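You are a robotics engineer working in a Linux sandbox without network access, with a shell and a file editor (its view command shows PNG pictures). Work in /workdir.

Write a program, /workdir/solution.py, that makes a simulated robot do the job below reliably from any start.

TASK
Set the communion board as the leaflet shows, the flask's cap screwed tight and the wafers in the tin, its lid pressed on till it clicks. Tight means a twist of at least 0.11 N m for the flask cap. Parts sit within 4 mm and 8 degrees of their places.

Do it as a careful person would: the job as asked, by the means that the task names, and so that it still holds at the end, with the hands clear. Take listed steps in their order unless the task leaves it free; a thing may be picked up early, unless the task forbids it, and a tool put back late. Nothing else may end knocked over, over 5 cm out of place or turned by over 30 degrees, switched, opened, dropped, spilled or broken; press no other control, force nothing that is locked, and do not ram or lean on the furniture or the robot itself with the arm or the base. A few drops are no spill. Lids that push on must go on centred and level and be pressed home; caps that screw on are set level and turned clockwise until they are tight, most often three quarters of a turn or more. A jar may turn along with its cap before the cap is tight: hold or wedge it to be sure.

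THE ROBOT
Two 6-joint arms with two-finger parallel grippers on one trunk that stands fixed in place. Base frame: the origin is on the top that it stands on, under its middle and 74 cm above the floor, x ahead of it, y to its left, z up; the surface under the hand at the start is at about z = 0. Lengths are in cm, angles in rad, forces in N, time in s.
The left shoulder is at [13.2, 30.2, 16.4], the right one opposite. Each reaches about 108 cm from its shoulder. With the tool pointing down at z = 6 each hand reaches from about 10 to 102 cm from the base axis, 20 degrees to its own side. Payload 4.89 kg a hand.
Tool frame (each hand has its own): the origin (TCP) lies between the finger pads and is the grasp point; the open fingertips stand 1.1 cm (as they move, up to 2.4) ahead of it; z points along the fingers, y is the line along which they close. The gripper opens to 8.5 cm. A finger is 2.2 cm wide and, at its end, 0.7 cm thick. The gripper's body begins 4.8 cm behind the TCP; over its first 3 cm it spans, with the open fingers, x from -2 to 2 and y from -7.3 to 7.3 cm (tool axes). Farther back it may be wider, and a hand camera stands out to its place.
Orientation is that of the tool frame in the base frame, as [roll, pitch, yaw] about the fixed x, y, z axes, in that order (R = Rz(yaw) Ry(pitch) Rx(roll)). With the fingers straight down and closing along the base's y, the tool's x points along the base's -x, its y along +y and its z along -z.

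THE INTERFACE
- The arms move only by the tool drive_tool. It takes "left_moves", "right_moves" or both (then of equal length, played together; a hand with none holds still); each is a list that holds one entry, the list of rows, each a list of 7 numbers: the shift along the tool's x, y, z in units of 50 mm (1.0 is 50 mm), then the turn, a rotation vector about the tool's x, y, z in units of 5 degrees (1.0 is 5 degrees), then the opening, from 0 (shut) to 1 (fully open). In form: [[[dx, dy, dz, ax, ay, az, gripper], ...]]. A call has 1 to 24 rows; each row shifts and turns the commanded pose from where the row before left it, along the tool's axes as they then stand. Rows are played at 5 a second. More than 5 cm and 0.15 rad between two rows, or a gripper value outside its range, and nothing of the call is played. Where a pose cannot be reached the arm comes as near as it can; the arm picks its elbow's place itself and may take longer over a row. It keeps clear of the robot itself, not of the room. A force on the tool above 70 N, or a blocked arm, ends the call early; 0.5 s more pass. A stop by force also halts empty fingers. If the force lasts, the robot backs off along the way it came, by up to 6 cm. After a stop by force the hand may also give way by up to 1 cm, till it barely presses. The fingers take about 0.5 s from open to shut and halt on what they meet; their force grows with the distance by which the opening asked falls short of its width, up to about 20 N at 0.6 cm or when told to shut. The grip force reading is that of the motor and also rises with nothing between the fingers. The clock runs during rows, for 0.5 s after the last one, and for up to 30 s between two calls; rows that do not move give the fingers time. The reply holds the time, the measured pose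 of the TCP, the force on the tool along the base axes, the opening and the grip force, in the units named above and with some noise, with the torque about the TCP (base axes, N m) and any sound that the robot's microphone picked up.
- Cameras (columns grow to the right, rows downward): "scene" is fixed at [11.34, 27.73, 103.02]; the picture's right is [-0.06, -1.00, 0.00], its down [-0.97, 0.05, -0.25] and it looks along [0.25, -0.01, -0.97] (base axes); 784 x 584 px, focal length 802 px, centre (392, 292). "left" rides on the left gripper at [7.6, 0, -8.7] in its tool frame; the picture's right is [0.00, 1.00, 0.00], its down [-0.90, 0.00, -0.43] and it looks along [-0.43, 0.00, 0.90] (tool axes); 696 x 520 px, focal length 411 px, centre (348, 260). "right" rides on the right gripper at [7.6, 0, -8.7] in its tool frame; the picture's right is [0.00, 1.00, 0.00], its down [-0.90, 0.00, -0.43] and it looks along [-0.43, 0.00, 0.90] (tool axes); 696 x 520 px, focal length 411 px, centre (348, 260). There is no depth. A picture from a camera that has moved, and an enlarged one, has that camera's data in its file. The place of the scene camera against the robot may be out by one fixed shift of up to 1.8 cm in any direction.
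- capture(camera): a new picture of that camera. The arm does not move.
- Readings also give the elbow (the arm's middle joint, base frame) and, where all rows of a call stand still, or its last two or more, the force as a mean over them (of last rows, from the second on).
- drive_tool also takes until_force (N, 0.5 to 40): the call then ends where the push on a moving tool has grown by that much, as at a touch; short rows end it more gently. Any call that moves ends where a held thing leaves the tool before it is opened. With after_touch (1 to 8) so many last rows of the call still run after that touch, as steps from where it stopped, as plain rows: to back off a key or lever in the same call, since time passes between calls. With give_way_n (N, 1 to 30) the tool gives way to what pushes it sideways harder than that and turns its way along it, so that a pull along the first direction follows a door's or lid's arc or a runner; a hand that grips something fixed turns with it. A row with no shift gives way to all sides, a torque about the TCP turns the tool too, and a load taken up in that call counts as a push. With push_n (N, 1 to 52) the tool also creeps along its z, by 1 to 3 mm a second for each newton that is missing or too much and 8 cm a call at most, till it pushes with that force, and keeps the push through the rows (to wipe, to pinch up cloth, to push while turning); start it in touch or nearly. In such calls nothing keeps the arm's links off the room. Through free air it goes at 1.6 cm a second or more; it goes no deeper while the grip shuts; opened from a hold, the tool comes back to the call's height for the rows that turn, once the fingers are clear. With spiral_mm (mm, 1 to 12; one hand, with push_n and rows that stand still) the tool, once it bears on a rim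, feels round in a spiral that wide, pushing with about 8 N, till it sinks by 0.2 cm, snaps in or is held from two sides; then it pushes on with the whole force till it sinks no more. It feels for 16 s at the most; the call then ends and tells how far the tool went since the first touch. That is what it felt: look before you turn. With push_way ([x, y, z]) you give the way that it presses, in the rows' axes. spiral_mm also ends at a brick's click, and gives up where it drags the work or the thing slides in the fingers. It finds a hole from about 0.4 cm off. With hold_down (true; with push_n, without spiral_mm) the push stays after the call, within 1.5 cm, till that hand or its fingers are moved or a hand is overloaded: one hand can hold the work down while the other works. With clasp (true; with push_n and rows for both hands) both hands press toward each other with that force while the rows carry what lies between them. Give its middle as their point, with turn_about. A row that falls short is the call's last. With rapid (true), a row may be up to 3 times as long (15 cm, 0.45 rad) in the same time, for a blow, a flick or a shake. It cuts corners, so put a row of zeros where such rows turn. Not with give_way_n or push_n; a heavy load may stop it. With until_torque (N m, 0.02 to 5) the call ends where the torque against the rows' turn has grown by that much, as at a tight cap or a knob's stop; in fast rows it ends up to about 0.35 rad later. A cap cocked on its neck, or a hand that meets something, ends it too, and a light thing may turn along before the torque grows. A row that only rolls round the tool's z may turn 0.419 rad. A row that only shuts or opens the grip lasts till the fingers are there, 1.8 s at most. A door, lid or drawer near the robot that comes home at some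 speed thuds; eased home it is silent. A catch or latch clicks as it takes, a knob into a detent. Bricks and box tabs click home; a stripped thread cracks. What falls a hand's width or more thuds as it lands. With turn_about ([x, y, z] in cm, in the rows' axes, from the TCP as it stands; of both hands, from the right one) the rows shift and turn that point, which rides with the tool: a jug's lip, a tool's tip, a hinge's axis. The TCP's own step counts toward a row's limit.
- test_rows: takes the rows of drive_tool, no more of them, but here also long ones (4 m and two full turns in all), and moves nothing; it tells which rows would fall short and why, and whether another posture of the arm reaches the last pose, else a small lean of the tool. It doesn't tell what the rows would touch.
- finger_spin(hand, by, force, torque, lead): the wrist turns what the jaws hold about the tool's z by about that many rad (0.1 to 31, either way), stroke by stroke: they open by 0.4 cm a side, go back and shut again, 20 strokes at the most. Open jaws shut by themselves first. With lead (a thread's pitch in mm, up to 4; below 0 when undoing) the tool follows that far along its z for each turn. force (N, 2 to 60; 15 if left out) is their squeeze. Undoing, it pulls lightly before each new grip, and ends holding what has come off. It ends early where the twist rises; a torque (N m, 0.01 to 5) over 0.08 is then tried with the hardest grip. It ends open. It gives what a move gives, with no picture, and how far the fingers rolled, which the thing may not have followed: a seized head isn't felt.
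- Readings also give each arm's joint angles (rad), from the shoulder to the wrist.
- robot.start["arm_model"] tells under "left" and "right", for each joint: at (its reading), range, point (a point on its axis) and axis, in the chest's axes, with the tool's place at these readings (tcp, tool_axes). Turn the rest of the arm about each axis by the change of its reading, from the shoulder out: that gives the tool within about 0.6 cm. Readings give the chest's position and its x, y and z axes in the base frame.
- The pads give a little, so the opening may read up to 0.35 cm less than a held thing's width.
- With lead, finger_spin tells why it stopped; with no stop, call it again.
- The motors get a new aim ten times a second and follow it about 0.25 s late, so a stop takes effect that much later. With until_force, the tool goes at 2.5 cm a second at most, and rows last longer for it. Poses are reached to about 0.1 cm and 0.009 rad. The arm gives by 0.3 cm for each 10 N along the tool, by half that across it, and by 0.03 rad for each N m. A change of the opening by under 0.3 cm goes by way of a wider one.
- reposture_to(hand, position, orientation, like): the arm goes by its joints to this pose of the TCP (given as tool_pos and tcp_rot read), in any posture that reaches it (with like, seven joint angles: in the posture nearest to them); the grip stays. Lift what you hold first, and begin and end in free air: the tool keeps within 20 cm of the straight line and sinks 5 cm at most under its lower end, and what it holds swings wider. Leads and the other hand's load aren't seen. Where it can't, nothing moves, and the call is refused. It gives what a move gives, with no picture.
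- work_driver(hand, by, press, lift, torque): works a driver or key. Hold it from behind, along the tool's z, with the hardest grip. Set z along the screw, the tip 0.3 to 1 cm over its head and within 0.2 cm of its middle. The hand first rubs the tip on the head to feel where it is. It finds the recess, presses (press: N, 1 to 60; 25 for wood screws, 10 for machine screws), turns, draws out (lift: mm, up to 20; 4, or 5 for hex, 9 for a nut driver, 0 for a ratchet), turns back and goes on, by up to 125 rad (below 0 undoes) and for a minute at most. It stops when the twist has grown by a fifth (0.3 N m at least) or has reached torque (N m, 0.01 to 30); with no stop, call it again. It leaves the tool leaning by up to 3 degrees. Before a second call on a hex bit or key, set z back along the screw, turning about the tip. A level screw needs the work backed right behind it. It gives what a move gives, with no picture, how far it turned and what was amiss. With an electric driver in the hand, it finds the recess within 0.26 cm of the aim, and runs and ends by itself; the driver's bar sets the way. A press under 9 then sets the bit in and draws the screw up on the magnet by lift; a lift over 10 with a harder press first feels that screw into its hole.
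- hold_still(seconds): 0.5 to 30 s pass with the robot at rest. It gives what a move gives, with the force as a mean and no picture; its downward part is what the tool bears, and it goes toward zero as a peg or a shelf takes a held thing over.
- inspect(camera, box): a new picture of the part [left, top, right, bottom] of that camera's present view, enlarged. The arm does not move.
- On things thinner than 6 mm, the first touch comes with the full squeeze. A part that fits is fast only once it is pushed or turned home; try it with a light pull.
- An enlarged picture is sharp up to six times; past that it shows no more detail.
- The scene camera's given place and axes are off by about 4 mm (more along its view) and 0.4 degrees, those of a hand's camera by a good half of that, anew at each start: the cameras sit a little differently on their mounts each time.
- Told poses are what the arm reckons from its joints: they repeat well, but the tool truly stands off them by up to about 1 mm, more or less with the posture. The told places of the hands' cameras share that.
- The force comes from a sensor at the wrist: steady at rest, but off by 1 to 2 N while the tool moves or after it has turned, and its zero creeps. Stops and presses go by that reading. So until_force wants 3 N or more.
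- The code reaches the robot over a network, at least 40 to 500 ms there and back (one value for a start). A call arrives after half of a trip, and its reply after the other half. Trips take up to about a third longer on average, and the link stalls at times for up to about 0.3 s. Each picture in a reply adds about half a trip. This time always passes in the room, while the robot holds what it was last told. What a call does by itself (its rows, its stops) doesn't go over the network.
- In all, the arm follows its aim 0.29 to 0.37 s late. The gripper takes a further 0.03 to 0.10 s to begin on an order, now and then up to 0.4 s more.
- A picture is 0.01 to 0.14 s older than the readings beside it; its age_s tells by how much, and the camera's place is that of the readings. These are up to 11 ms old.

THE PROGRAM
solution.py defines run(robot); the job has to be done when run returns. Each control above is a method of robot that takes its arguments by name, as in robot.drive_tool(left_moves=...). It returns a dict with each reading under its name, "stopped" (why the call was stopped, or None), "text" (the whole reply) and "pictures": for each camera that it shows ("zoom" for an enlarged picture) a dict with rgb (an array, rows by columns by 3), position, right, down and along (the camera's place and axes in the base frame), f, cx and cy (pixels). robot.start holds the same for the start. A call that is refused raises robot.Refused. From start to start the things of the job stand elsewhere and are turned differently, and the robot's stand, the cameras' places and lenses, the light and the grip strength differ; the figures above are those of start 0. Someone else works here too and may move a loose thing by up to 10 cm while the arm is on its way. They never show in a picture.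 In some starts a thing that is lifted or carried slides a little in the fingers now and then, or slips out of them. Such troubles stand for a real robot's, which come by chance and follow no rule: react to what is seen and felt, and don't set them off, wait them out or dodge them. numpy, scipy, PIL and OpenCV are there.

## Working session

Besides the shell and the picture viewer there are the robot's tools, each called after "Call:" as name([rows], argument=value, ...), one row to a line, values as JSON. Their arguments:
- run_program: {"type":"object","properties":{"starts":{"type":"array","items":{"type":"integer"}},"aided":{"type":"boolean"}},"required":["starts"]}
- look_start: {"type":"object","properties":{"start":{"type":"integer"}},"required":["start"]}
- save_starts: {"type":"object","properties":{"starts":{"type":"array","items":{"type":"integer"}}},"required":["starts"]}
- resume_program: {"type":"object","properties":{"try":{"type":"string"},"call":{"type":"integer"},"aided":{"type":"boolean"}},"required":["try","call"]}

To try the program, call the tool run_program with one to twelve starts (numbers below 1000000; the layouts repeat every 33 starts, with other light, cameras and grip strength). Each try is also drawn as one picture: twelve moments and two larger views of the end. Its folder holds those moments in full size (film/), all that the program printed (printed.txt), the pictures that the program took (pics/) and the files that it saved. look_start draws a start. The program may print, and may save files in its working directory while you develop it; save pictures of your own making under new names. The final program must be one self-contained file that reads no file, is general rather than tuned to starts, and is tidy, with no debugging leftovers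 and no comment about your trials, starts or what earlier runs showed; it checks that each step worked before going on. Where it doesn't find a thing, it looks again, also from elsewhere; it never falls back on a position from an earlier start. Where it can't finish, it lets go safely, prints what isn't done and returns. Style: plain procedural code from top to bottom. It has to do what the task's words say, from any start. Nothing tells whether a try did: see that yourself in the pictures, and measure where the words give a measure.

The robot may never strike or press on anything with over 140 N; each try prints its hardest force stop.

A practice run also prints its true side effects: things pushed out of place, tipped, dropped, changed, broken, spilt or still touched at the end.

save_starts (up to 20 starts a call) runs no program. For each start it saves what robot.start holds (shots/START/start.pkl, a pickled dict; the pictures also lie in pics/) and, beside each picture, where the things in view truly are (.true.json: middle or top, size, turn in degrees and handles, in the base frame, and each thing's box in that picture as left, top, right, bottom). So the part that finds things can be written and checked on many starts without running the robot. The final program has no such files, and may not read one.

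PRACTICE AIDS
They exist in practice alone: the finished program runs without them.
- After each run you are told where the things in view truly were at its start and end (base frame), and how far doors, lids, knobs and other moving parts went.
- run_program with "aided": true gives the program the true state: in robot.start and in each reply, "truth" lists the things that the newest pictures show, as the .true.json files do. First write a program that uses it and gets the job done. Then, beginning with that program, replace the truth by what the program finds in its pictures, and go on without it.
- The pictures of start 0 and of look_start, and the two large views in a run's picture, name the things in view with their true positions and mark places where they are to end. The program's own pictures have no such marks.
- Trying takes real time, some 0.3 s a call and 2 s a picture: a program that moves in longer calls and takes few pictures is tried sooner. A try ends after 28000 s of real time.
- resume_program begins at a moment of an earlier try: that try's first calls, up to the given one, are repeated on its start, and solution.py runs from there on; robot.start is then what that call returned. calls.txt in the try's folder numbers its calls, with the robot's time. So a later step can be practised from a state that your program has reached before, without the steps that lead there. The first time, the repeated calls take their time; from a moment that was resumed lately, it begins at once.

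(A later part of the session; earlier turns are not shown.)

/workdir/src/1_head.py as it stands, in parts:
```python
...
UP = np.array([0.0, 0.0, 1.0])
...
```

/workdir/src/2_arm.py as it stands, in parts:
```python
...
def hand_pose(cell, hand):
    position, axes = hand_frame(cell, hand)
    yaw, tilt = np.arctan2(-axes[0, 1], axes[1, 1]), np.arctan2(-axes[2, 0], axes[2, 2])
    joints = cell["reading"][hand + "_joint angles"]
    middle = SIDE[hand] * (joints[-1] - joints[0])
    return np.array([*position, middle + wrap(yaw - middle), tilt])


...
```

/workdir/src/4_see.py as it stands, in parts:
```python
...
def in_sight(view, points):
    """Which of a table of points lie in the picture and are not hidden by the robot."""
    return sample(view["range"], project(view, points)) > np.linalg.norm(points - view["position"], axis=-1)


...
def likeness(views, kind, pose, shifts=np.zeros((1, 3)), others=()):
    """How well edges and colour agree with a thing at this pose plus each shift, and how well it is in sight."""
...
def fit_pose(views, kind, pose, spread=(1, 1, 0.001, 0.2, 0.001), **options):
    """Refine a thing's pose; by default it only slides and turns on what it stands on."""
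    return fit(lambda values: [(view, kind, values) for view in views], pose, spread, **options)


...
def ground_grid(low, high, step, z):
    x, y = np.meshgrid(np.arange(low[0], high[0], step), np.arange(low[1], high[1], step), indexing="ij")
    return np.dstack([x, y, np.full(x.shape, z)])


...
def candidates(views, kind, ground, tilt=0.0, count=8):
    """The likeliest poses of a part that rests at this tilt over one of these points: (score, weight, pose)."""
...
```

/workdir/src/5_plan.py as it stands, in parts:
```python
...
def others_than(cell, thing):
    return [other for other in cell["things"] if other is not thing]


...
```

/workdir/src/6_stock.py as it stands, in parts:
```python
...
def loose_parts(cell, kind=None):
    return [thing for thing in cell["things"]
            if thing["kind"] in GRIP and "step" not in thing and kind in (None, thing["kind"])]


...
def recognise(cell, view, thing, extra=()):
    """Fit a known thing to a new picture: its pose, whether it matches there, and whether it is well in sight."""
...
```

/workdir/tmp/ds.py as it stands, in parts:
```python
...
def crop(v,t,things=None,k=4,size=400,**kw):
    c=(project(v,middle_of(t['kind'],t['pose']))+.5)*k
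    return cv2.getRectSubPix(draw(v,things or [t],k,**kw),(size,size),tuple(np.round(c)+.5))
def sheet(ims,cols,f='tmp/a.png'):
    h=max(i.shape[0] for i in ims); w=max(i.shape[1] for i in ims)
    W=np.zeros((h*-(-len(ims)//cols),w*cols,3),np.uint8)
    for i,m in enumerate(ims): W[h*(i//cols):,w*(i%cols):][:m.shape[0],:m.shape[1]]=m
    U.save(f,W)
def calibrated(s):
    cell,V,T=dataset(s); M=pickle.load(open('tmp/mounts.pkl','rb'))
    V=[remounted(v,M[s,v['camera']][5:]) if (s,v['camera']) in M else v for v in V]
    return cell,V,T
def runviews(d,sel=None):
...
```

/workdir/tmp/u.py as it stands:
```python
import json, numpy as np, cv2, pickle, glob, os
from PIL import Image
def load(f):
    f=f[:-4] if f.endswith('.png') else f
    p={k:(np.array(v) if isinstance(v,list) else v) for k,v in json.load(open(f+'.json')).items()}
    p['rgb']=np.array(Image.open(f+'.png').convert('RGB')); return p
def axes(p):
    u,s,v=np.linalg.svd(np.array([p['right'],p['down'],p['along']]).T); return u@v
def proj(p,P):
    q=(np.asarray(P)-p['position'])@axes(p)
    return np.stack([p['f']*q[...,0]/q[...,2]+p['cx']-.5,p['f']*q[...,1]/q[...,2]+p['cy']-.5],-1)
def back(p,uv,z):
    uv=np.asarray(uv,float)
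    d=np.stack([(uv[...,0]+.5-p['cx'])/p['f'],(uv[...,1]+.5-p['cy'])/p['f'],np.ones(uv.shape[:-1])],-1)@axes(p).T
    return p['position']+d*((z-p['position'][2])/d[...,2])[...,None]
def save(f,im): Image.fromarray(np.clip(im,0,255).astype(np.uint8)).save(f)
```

View /workdir/tmp/a.png

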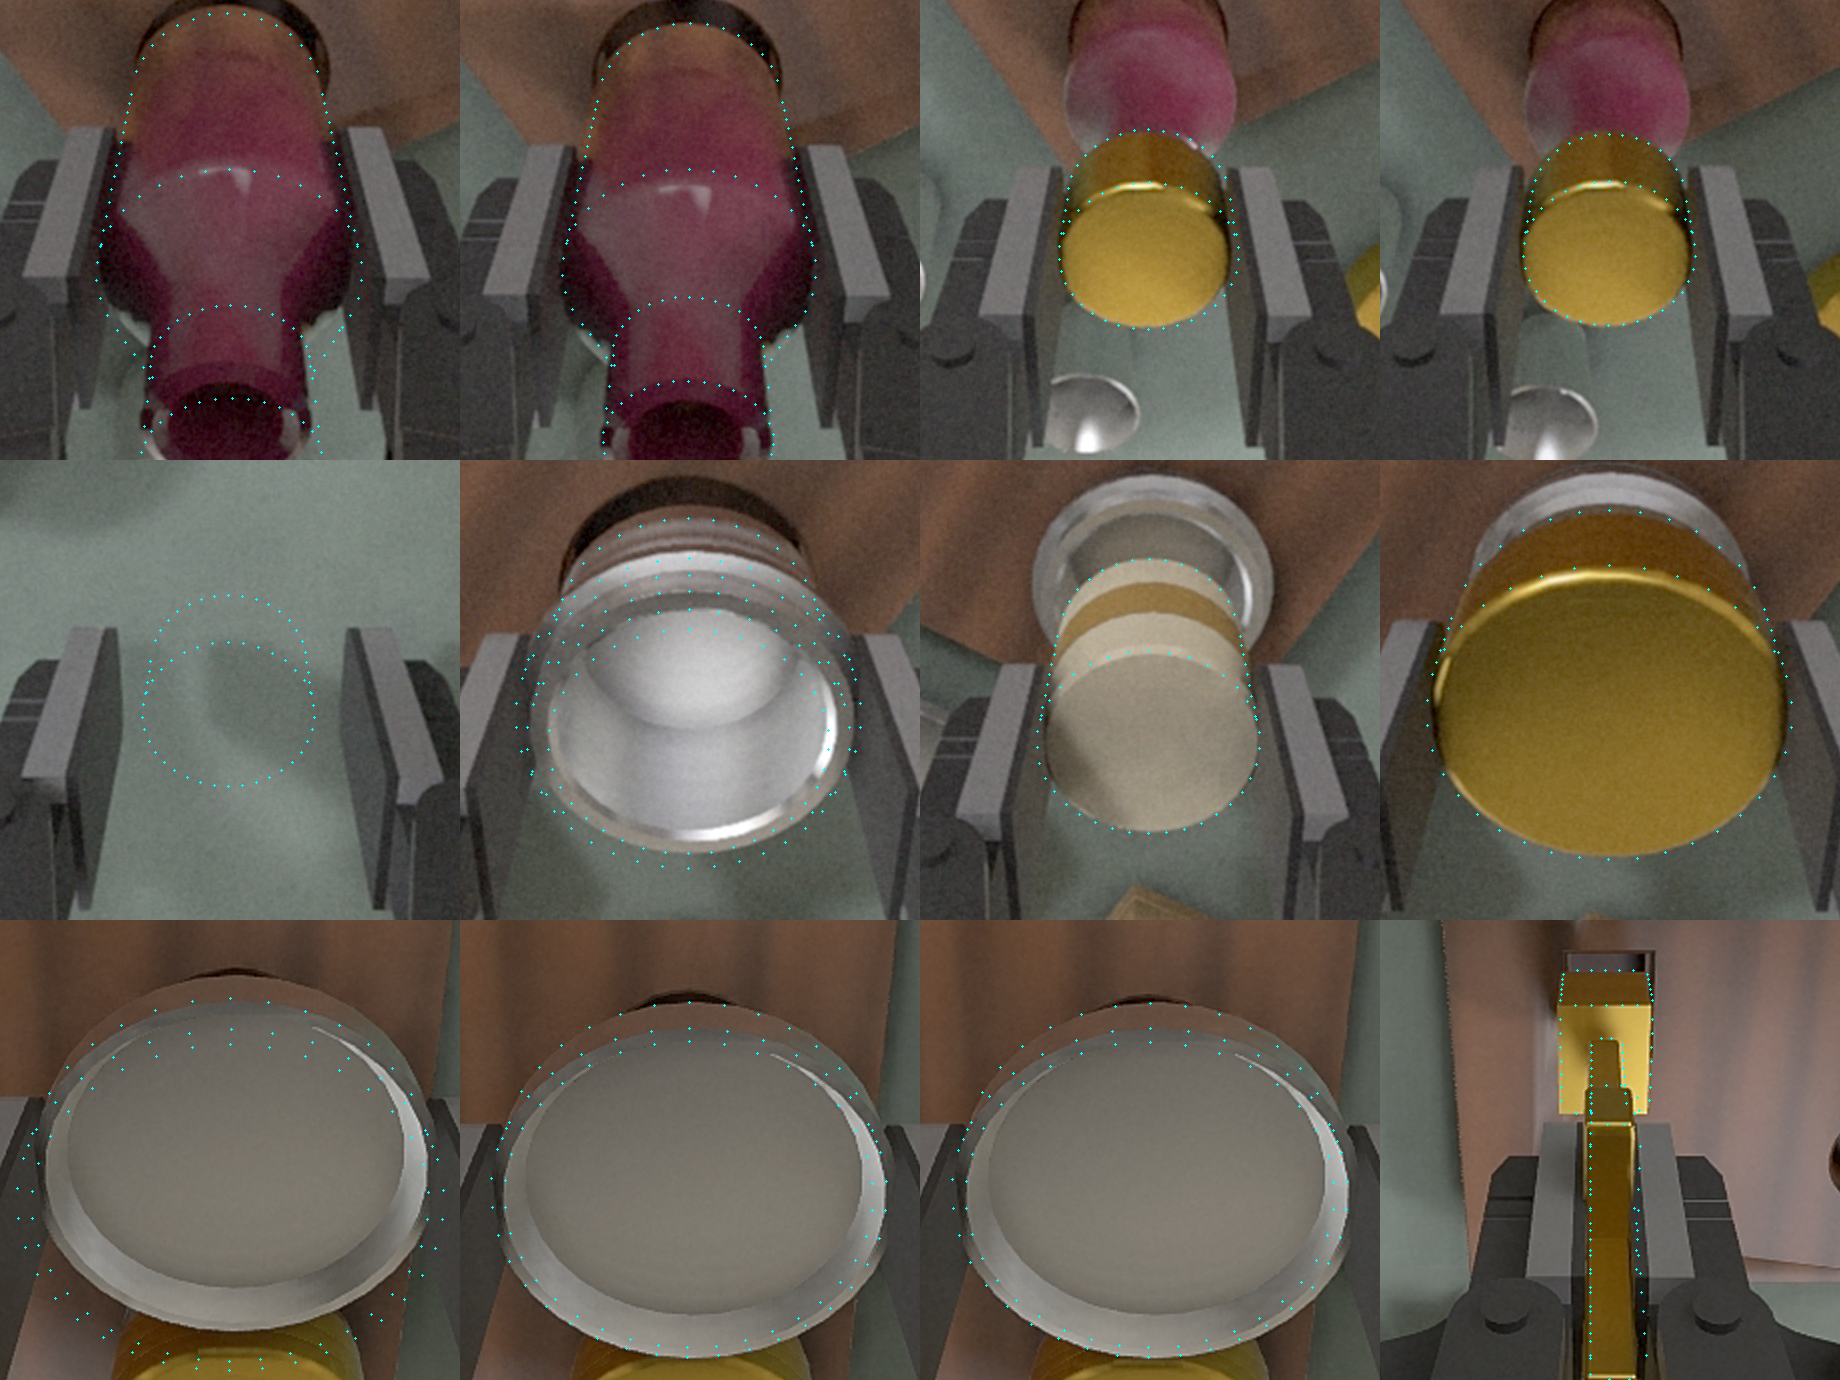

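```bash
cd /workdir && cat > tmp/t2.py <<'EOF'
import pickle
P=pickle.load(open('runs/015_start0/data.pkl','rb'))
for p in P: print(p['call'],p['by'],None if p['truth'] is None else [t['name'][-5:] for t in p['truth']])
print(P[11]['truth'])
EOF
python3 tmp/t2.py; tail -c +9000 runs/015_start0/log.txt | cut -c1-200 | head -70
```

```text
5 survey ['board', 'n cup', 'n cup', 'n cup', 'n cup', 'flask', 'd tin', ' pack', 'plate', 'cross', 'k cap', 'n lid', 'ridge', 'ridge', 'aflet', 'block']
8 survey ['board', 'n cup', 'n cup', 'n cup', 'n cup', 'flask', 'd tin', ' pack', 'plate', 'cross', 'k cap', 'n lid', 'ridge', 'stand', 'ridge', 'block']
11 survey ['board', 'n cup', 'n cup', 'n cup', 'n cup', 'flask', 'd tin', ' pack', 'plate', 'cross', 'k cap', 'n lid', 'stand', 'ridge', 'ridge', 'block']
14 survey ['board', 'n cup', 'n cup', 'n cup', 'n cup', 'flask', 'd tin', ' pack', 'plate', 'cross', 'k cap', 'n lid', 'ridge', 'aflet', 'stand', 'ridge']
17 survey ['board', 'n cup', 'n cup', 'n cup', 'n cup', 'flask', 'd tin', ' pack', 'plate', 'cross', 'k cap', 'n lid', 'aflet']
20 survey ['board', 'n cup', 'n cup', 'n cup', 'n cup', 'flask', 'd tin', ' pack', 'plate', 'cross', 'k cap', 'n lid', 'aflet']
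23 survey ['board', 'n cup', 'n cup', 'n cup', 'n cup', 'flask', ' pack', 'plate', 'cross', 'k cap', 'n lid', 'aflet', 'ridge']
26 look_with ['board', 'n cup', 'n cup', 'n cup', 'n cup', 'flask', 'd tin', ' pack', 'plate', 'cross', 'k cap', 'n lid', 'ridge', 'stand', 'block', 'ridge']
30 look_with ['board', 'n cup', 'n cup', 'n cup', 'n cup', 'flask', ' pack', 'plate', 'cross', 'k cap', 'n lid', 'ridge', 'stand', 'block', 'ridge', 'aflet']
34 look_with ['board', 'n cup', 'n cup', 'n cup', 'n cup', 'flask', ' pack', 'plate', 'cross', 'k cap', 'n lid', 'ridge', 'stand', 'block', 'ridge', 'aflet']
40 pick_up ['board', 'n cup', 'n cup', 'n cup', 'n cup', 'flask', 'd tin', ' pack', 'plate', 'cross', 'k cap', 'n lid', 'stand', 'ridge', 'block', 'ridge']
51 line_up ['board', 'n cup', 'n cup', 'n cup', 'n cup', 'flask', ' pack', 'plate', 'cross', 'k cap', 'n lid', 'aflet', 'ridge', 'stand', 'block', 'ridge']
55 line_up ['board', 'n cup', 'n cup', 'n cup', 'n cup', 'flask', ' pack', 'plate', 'cross', 'k cap', 'n lid', 'aflet', 'ridge', 'stand', 'block', 'ridge']
62 do_step ['board', 'n cup', 'n cup', 'n cup', 'n cup', 'flask', ' pack', 'plate', 'cross', 'k cap', 'n lid', 'aflet', 'ridge', 'stand', 'block', 'ridge']
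65 pick_up ['board', 'n cup', 'n cup', 'n cup', 'n cup', 'flask', ' pack', 'plate', 'cross', 'k cap', 'n lid', 'aflet', 'linth', 'aflet', 'e bar']
72 line_up ['board', 'n cup', 'n cup', 'n cup', 'n cup', 'flask', ' pack', 'plate', 'cross', 'k cap', 'n lid', 'aflet', 'ridge', 'stand', 'block', 'ridge']
76 line_up ['board', 'n cup', 'n cup', 'n cup', 'n cup', 'flask', ' pack', 'plate', 'cross', 'k cap', 'n lid', 'aflet', 'ridge', 'stand', 'block', 'ridge']
110 line_up []
116 look_with []
120 look_with []
123 pick_up []
134 line_up []
141 do_step []
144 pick_up []
147 look_with []
150 pick_up []
160 line_up []
167 do_step []
173 pick_up []
176 look_with []
179 pick_up []
188 line_up []
205 do_step []
212 look_with []
216 look_with []
220 look_with []
223 pick_up []
233 line_up []
237 line_up []
245 line_up []
253 do_step []
256 pick_up []
267 line_up []
274 do_step []
277 pick_up []
287 line_up []
294 do_step []
297 pick_up []
304 line_up []
311 do_step []
314 pick_up []
321 line_up []
328 do_step []
331 pick_up []
342 line_up []
349 do_step []
352 look_with []
[{'name': 'communion board', 'centre': [30.6, 14.3, 1.2], 'size': [25.0, 13.5, 2.4], 'yaw': -90.0, 'tilt': 0, 'foot_top_z': [0.0, 2.4]}, {'name': 'communion cup', 'centre': [40.6, 32.3, 1.9], 'size': [3.2, 3.1, 3.8], 'yaw': 28.0, 'tilt': 0, 'foot_top_z': [0.0, 3.8]}, {'name': 'communion cup', 'centre': [43.1, 15.0, 1.9], 'size': [3.2, 3.1, 3.8], 'yaw': 11.0, 'tilt': 0, 'foot_top_z': [0.0, 3.8]}, {'name': 'communion cup', 'centre': [43.1, 25.2, 1.9], 'size': [3.2, 3.1, 3.8], 'yaw': 177.0, 'tilt': 0, 'foot_top_z': [0.0, 3.8]}, {'name': 'communion cup', 'centre': [48.5, 9.3, 1.9], 'size': [3.2, 3.1, 3.8], 'yaw': -108.0, 'tilt': 0, 'foot_top_z': [0.0, 3.8]}, {'name': 'juice flask', 'centre': [33.6, 23.4, 6.9], 'size': [3.6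, 3.6, 7.8], 'yaw': -120.0, 'tilt': 1, 'foot_top_z': [3.0, 10.8]}, {'name': 'wafer pack', 'centre': [48.6, 23.7, 1.7], 'size': [3.5, 3.5, 3.3], 'yaw': 170.0, 'tilt': 0, 'foot_top_z': [0.0, 3.3]}, {'name': 'footed plate', 'centre': [39.6, 53.4, 1.7], 'size': [5.8, 5.8, 3.3], 'yaw': 134.0, 'tilt': 0, 'foot_top_z': [0.0, 3.3]}, {'name': 'brass cross', 'centre': [42.5, 45.8, 5.3], 'size': [4.4, 1.8, 10.5], 'yaw': 171.0, 'tilt': 0, 'foot_top_z': [0.0, 10.5]}, {'name': 'flask cap', 'centre': [40.4, 39.2, 0.8], 'size': [2.7, 2.7, 1.6], 'yaw': -156.0, 'tilt': 0, 'foot_top_z': [0.0, 1.6]}, {'name': 'tin lid', 'centre': [30.7, 36.4, 0.9], 'size': [5.3, 5.3, 1.8], 'yaw': 15.0, 'tilt': 0, 'foot_top_z': [0.0, 1.8]}, {'name': 'communion leaflet', 'centre': [61.9, 25.5, 13.3], 'size': [42.0, 19.3, 26.5], 'yaw': -90.0, 'tilt': 0, 'foot_top_z': [0.0, 26.5]}, {'name': 'ink cartridge', 'centre': [41.5, -7.2, 5.0], 'size': [1.2, 1.2, 8.8], 'yaw': -90.0, 'tilt': 0, 'foot_top_z': [0.6, 9.4]}, {'name': 'filling stand', 'centre': [29.0, -9.0, 1.9], 'size': [15.0, 7.5, 3.8], 'yaw': -90.0, 'tilt': 0, 'foot_top_z': [0.0, 3.8]}, {'name': 'cartridge block', 'centre': [41.5, -10.0, 1.4], 'size': [11.0, 5.0, 2.8], 'yaw': -90.0, 'tilt': 0, 'foot_top_z': [0.0, 2.8]}, {'name': 'ink cartridge', 'centre': [41.5, -12.8, 5.0], 'size': [1.2, 1.2, 8.8], 'yaw': -90.0, 'tilt': 0, 'foot_top_z': [0.6, 9.4]}]
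-0.4, 0.0, -0.6] Tz 0.0 g 6.17  snap 
[200 386]     r {'until_force': 4} [33.66, 5.64, 7.49] F [-0.1, 0.0, 0.6] Tz 0.02 g 2.47 stopped in row 11 (right hand): touch; the commanded pose now lies on the row's line, as far along as the tool 
[201 389]     r {'push_n': 25} [33.74, 5.72, 7.4] F [-2.1, -1.7, 24.0] Tz 0.02 g 2.57   
[202 391]     r {} [33.7, 5.56, 7.73] F [0.3, 0.2, -0.7] Tz 0.0 g 2.47 stopped in row 5 (right hand): the held thing left the tool; the commanded pose is now the measured one  
[205 396]   see lid [ 0.08  0.05 -0.   -0.  ] 0.82/1.5 
[205 396] == do_step ('plate', (1.6, 3.0), 0.8, 2.4)
[205 396] plan 0.4s plate[39.66 53.39  0.   -0.03 -0.  ] left cost 4.9 pick [39.66 53.39  3.72  1.02  0.  ] park 0.80 
[220 428] calib left [-0.16  0.09  0.35] [ 0.05 -0.3  -0.1 ] [30.75 14.52  0.    4.72 -0.  ]
[220 428] plan 0.2s plate[39.66 53.39  0.   -0.03 -0.  ] left cost 2.5 pick [39.66 53.39  3.72  4.95  0.  ] park 0.79 
[223 434]   see plate [-0.    0.14  0.   -0.  ] 0.58/2.2 
[223 434]   see cross [ 0.07  0.16 -0.   -0.03] 0.77/0.8 
[225 436]     l {'until_force': 6} [39.72, 53.52, 3.75] F [-0.4, 0.5, -0.9] Tz -0.01 g 7.44   
[233 451]   hold plate [ 0.16  0.   -0.92 -0.   -0.02] 0.68 gap 5.69
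[233 451]   see board [ 0.    0.02  0.03 -0.  ] 0.72/0.6 
[237 456]   hold plate [ 0.01 -0.01  0.    0.   -0.  ] 0.65 gap 5.69
[237 456]   see board [-0.01 -0.   -0.   -0.  ] 0.66/0.7 
[238 458]   landing [33.76 13.01  5.48 -1.56  0.02]
[239 458]     l {'until_force': 4} [33.77, 12.98, 6.72] F [0.5, -0.6, 0.3] Tz -0.02 g 5.69 stopped in row 7 (left hand): touch; the commanded pose now lies on the row's line, as far along as the tool 
[245 467]   hold plate [0.01 0.01 0.   0.   0.  ] 0.65 gap 5.69
[245 467]   see board [-0.01 -0.01 -0.   -0.  ] 0.72/0.8 
[248 471]   landing [33.74 13.01  5.47 -1.57  0.02]
[249 471]     l {'until_force': 4} [33.71, 12.96, 6.71] F [-0.1, 1.3, 1.2] Tz -0.02 g 5.69 stopped in row 7 (left hand): touch; the commanded pose now lies on the row's line, as far along as the tool 
[250 474]     l {'push_n': 5, 'spiral_mm': 3} [33.66, 12.73, 5.25] F [-0.7, 1.5, 1.4] Tz -0.02 g 5.69 stopped in row 8 (left hand): it sank and bears again, or is held from two sides; the commanded po
[253 484]   see plate [ 0.02  0.03  0.   -0.  ] 0.79/1.5 
[253 484] == do_step ('cross', (-4.2, 3.0), 0.8, 2.4)
[253 484] plan 0.0s cross[42.57 45.73 -0.    3.02 -0.  ] left cost 0.5 pick [42.57 45.73  8.25  6.16  0.  ] park 0.79 
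[256 490]   see cup [ 0.01  0.03 -0.    0.  ] 0.07/0.4 NO
[256 490]   see cross [ 0.04  0.18 -0.   -0.04] 0.74/2.2 
[256 490]   see cup [ 0.08  0.1  -0.   -0.  ] 0.82/2.2 
[258 492]     l {'until_force': 6} [42.65, 45.92, 8.26] F [0.6, -0.2, 0.2] Tz 0.0 g 2.21   
[267 510]   hold cross [ 0.02 -0.02  0.    0.    0.  ] 0.74 gap 0.6
[267 510]   see board [-0.    0.03 -0.02  0.  ] 0.79/0.6 
[270 514]   landing [33.69 18.75  9.05  1.58 -0.  ]
[271 514]     l {'until_force': 4} [33.69, 18.74, 9.12] F [-0.4, 0.0, -0.1] Tz 0.0 g 0.6 stopped in row 16 (left hand): touch; the commanded pose now lies on the row's line, as far along as the tool  
[274 523]   see cross [ 0.02 -0.05  0.    0.  ] 0.73/1.4 
[274 523] == do_step ('cup', (-8.4, -4.2), 0.8, 2.4)
[274 523] plan 0.4s cup[43.25 25.18  0.   -0.01  0.  ] left cost 1.4 pick [43.25 25.18  4.6   2.35  0.  ] park 0.79 
[277 528]   see cup [-0.03  0.14  0.    0.  ] 0.79/2.2 
[277 528]   see cup [-0.03  0.15 -0.    0.  ] 0.66/2.2 
[277 528]   see cap [-0.    0.08 -0.   -0.  ] 0.36/0.8 NO
[277 528]   see cup [ 0.02  0.22 -0.   -0.  ] 0.33/0.5 
[279 530]     l {'until_force': 6} [43.19, 25.33, 4.61] F [-0.6, -1.3, -0.5] Tz 0.03 g 4.8   
[287 543]   hold cup [ 0.02  0.    0.   -0.    0.  ] 0.48 gap 3.17
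[287 543]   see board [ 0.01 -0.02  0.01 -0.  ] 0.73/0.5 
[290 548]   landing [26.5  22.9   5.41  2.36 -0.  ]
[291 548]     l {'until_force': 4} [26.44, 22.89, 5.56] F [0.0, -1.3, 0.3] Tz -0.01 g 3.17 stopped in row 14 (left hand): touch; the commanded pose now lies on the row's line, as far along as the tool
[294 555]   see cup [ 0.06  0.04 -0.   -0.  ] 0.82/1.5 
[294 555] == do_step ('cup', (-2.8, -4.2), 0.8, 2.4)
[294 555] plan 0.4s cup[43.24 14.96  0.    0.    0.  ] left cost 1.6 pick [43.24 14.96  4.6   2.36  0.  ] park 0.79 
[297 560]   see cup [-0.04  0.18 -0.   -0.  ] 0.74/2.2 
[297 560]   see cup [ 0.02  0.06  0.   -0.  ] 0.78/1.7 
[297 560]   see cap [-0.01  0.16  0.   -0.  ] 0.32/0.2 NO
[299 562]     l {'until_force': 6} [43.19, 15.17, 4.61] F [-0.5, 0.3, 0.0] Tz 0.0 g 4.85   
[304 572]   hold cup [-0.02 -0.01 -0.   -0.   -0.  ] 0.54 gap 3.12
[304 572]   see board [-0.02 -0.01 -0.01 -0.  ] 0.70/0.6 
[307 577]   landing [26.5  17.31  5.41  2.1   0.  ]
[308 577]     l {'until_force': 4} [26.48, 17.28, 5.44] F [0.6, 0.7, 0.7] Tz 0.02 g 3.12 stopped in row 15 (left hand): touch; the commanded pose now lies on the row's line, as far along as the tool  
[311 584]   see cup [ 0.09  0.06 -0.    0.  ] 0.82/1.5 
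[311 584] == do_step ('cup', (2.8, -4.2), 0.8, 2.4)
[311 584] plan 0.4s cup[41.07 33.09  0.   -0.01 -0.  ] left cost 1.9 pick [41.07 33.09  4.6   2.87  0.  ] park 0.79 
[314 589]   see cup [ 0.09  0.14 -0.    0.  ] 0.73/2.2 
[316 591]     l {'until_force': 6} [41.17, 33.23, 4.58] F [0.0, -0.2, -0.3] Tz 0.0 g 4.8   
[321 601]   hold cup [ 0.21 -0.02 -0.09  0.   -0.01] 0.54 gap 3.17
[321 601]   see board [ 0.02 -0.02 -0.02 -0.  ] 0.71/0.8 
[324 606]   landing [26.63 11.53  5.48  2.1   0.01]
[325 606]     l {'until_force': 4} [26.6, 11.54, 5.41] F [-1.0, 1.0, 0.1] Tz -0.03 g 3.17 stopped in row 16 (left hand): touch; the commanded pose now lies on the row's line, as far along as the tool 
[328 614]   see cup [ 0.07 -0.01  0.    0.  ] 0.81/1.5 
[328 614] == do_step ('cup', (8.4, -4.2), 0.8, 2.4)
[328 614] plan 0.3s cup[48.56  9.26  0.    0.05  0.  ] left cost 2.7 pick [48.56  9.26  4.6   0.05  0.  ] park 0.79 
[331 621]   see cup [ 0.08  0.19 -0.    0.  ] 0.86/2.2 
```

```bash
cd /workdir && cat > tmp/t1.py <<'EOF'
exec(open('tmp/ds.py').read())
V=runviews('runs/015_start0',lambda p:p['call'] in (123,141,160,223,253,62))
ims=[]
for v,kind in zip(V,['flask','tin','tin','tin','plate','plate']):
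    c=v['cell']; t=[t for t in c['things'] if t['kind']==kind][0]
    t=dict(t,pose=fit_pose([v],kind,t['pose'],(0.3,0.3,.001,.001,.001)))
    ims.append(crop(v,t,k=3,size=560,mask=False))
sheet(ims,3)
EOF
python3 tmp/t1.py
```

```text
(no output)
```

View /workdir/tmp/a.png

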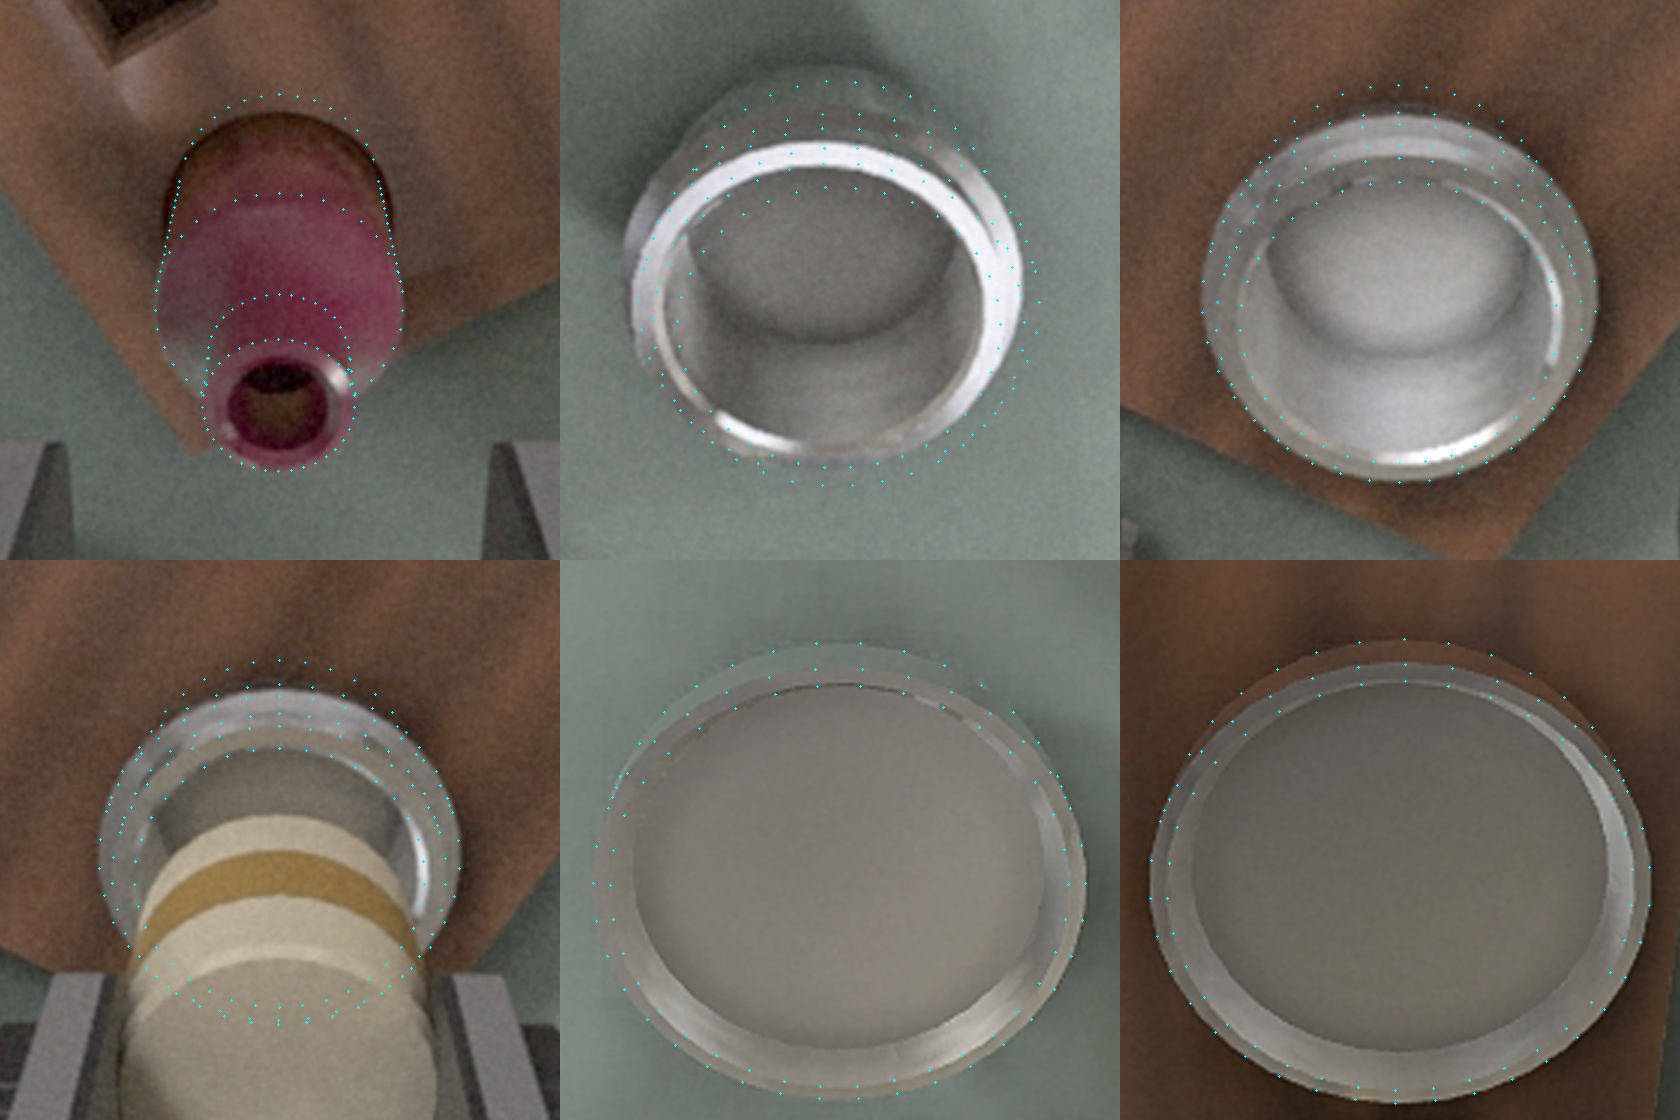

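```bash
cd /workdir && cat > tmp/t2.py <<'EOF'
import pickle,collections,numpy as np
A=pickle.load(open('tmp/allt.pkl','rb'))
D=collections.defaultdict(list)
for s in range(33):
    for t in A[s]: D[t['name']].append((s,*t['centre'][:2]))
for n,v in D.items():
    v=np.array(v); print(n,len(v),'x',v[:,1].min(),v[:,1].max(),'y',v[:,2].min(),v[:,2].max())
print([tuple(int(a) for a in x) for n in D if 'nut' in n for x in D[n]])
EOF
python3 tmp/t2.py
cat > tmp/t1.py <<'EOF'
exec(open('tmp/ds.py').read())
V=runviews('runs/015_start0',lambda p:p['by']=='pick_up')
grid=ground_grid((-1,-1),(1.01,1.01),0.0625,0).reshape(-1,3)
for v in V:
    c=v['cell']; hp=hand_pose(c,v['camera'])
    t=min(loose_parts(c),key=lambda t:np.linalg.norm(t['pose'][:2]-hp[:2])); k=t['kind']; o=others_than(c,t)
    p0=recognise(c,v,t)[0]
    t0=time.time(); sc=likeness([v],k,t['pose'],grid,o)[0]; p=t['pose']+[*grid[sc.argmax()],0,0]
    p1=fit_pose([v],k,p,(.1,.1,.001,.1,.001),reaches=(2.5,1.5,1.5),others=o)
    far=np.linalg.norm(grid-grid[sc.argmax()],axis=1)>.17
    print(v['call'],k,'old',(p0-t['pose'])[:2],likeness([v],k,p0,others=o)[0],'grid',grid[sc.argmax()][:2],'%.2f 2nd %.2f'%(sc.max(),sc[far].max()),'new',(p1-t['pose'])[:2],likeness([v],k,p1,others=o)[0],'%.2fs'%(time.time()-t0))
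EOF
python3 tmp/t1.py
```

```text
communion board 33 x 16.4 32.6 y 8.1 20.0
communion cup 129 x 4.4 54.4 y -12.2 53.2
juice flask 31 x 14.2 51.9 y 0.5 51.4
wafer pack 31 x 11.5 48.6 y 7.5 54.1
footed plate 32 x 15.7 51.8 y 18.1 58.6
brass cross 31 x 14.7 48.2 y 0.6 54.1
flask cap 33 x 7.6 47.6 y 2.4 54.1
tin lid 27 x 9.8 45.8 y 14.8 53.7
ink cartridge 57 x 36.5 41.5 y -17.8 -2.2
cartridge block 19 x 36.5 41.5 y -15.0 -5.0
marker leaflet 16 x 56.9 62.1 y -23.0 -13.0
communion leaflet 16 x 56.9 62.0 y 20.5 30.5
bread tin 30 x 4.7 52.1 y 17.8 51.8
notched side 16 x 19.1 24.1 y 83.0 99.0
oak plinth 2 x 21.5 21.5 y 64.0 69.0
ledge bar 1 x 7.5 7.5 y 69.0 69.0
thumb nut 1 x 0.3 0.3 y 64.5 64.5
bible stand leaflet 14 x 40.4 45.4 y 76.0 86.0
filling stand 5 x 29.0 29.0 y -9.0 -9.0
marker cap 3 x 40.5 45.5 y -28.0 -22.0
marker tip 1 x 39.0 39.0 y -22.0 -22.0
[(3, 0, 64)]
40 flask old [ 0.093 -0.012] [0.496] grid [ 0.062 -0.062] 0.50 2nd 0.44 new [ 0.089 -0.024] [0.5] 0.08s
65 cap old [0.042 0.083] [0.789] grid [0.    0.062] 0.79 2nd 0.63 new [0.003 0.072] [0.79] 0.04s
123 tin old [ 0.091 -0.006] [0.524] grid [ 0.375 -0.188] 0.66 2nd 0.58 new [ 0.371 -0.209] [0.652] 0.07s
144 wafers old [ 0.037 -0.033] [0.736] grid [0. 0.] 0.77 2nd 0.62 new [ 0.028 -0.031] [0.742] 0.04s
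150 wafers old [-0.018 -0.02 ] [0.747] grid [-0.062  0.062] 0.79 2nd 0.62 new [-0.027  0.099] [0.761] 0.05s
173 lid old [-0.04   0.184] [0.398] grid [-0.125  0.5  ] 0.81 2nd 0.63 new [-0.072  0.479] [0.798] 0.04s
179 lid old [-0.025  0.018] [0.72] grid [0. 0.] 0.71 2nd 0.57 new [-0.022  0.017] [0.72] 0.04s
223 plate old [-0.001  0.139] [0.583] grid [0.    0.125] 0.58 2nd 0.43 new [-0.001  0.138] [0.583] 0.05s
256 cross old [0.042 0.183] [0.739] grid [0.125 0.188] 0.72 2nd 0.66 new [0.07  0.212] [0.727] 0.06s
277 cup old [-0.034  0.148] [0.663] grid [-0.062  0.188] 0.68 2nd 0.56 new [-0.043  0.163] [0.67] 0.06s
297 cup old [-0.035  0.185] [0.742] grid [-0.062  0.188] 0.75 2nd 0.59 new [-0.037  0.186] [0.744] 0.05s
314 cup old [0.089 0.136] [0.732] grid [0.062 0.125] 0.72 2nd 0.59 new [0.089 0.137] [0.732] 0.05s
331 cup old [0.08  0.188] [0.858] grid [0.125 0.188] 0.87 2nd 0.70 new [0.084 0.189] [0.859] 0.05s
```

```bash
cd /workdir && cat > tmp/t1.py <<'EOF'
exec(open('tmp/ds.py').read())
A=pickle.load(open('tmp/allt.pkl','rb')); print([t for t in A[0] if 'tin' in t['name']],[t for t in A[3] if 'nut' in t['name']])
ims=[]
for s in (2,3,8,14):
    cell,V,T=calibrated(s)
    g=ground_grid((-6,58),(8,80),.25,0).reshape(-1,3)
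    C=candidates(V,'cap',g); print(s,[(round(a,2),round(b,1),p[:2]) for a,b,p in C[:3]])
    for p in ([C[0][2]] if C else [])+[t['pose'] for t in T if t['kind']=='cap']:
        vs=sorted([v for v in V if in_sight(v,p[None,None,:3]+UP)[0,0]],key=lambda v:np.linalg.norm(v['position']-p[:3]))[:3]
        for v in vs: ims.append(crop(v,dict(kind='cap',pose=p),k=6,size=220,mask=False))
sheet(ims,6)
EOF
python3 tmp/t1.py
```

```text
[{'name': 'tin lid', 'centre': [30.7, 36.4, 0.9], 'size': [5.3, 5.3, 1.8], 'yaw': 15.0, 'tilt': 0, 'foot_top_z': [0.0, 1.8]}] [{'name': 'thumb nut', 'centre': [0.3, 64.5, 0.8], 'size': [2.5, 2.5, 1.5], 'yaw': 90.0, 'tilt': 0, 'foot_top_z': [0.0, 1.5]}]
2 [(np.float64(0.55), np.float64(0.7), array([ 0.367, 64.102])), (np.float64(0.33), np.float64(0.6), array([ 0.465, 73.085]))]
3 [(np.float64(0.67), np.float64(0.5), array([-0.142, 73.558])), (np.float64(0.49), np.float64(0.4), array([ 0.234, 64.191]))]
8 [(np.float64(0.65), np.float64(0.9), array([ 0.468, 69.196])), (np.float64(0.59), np.float64(0.6), array([ 0.309, 78.673]))]
14 [(np.float64(0.68), np.float64(0.3), array([ 0.272, 64.143])), (np.float64(0.49), np.float64(0.3), array([ 0.308, 73.144]))]
```

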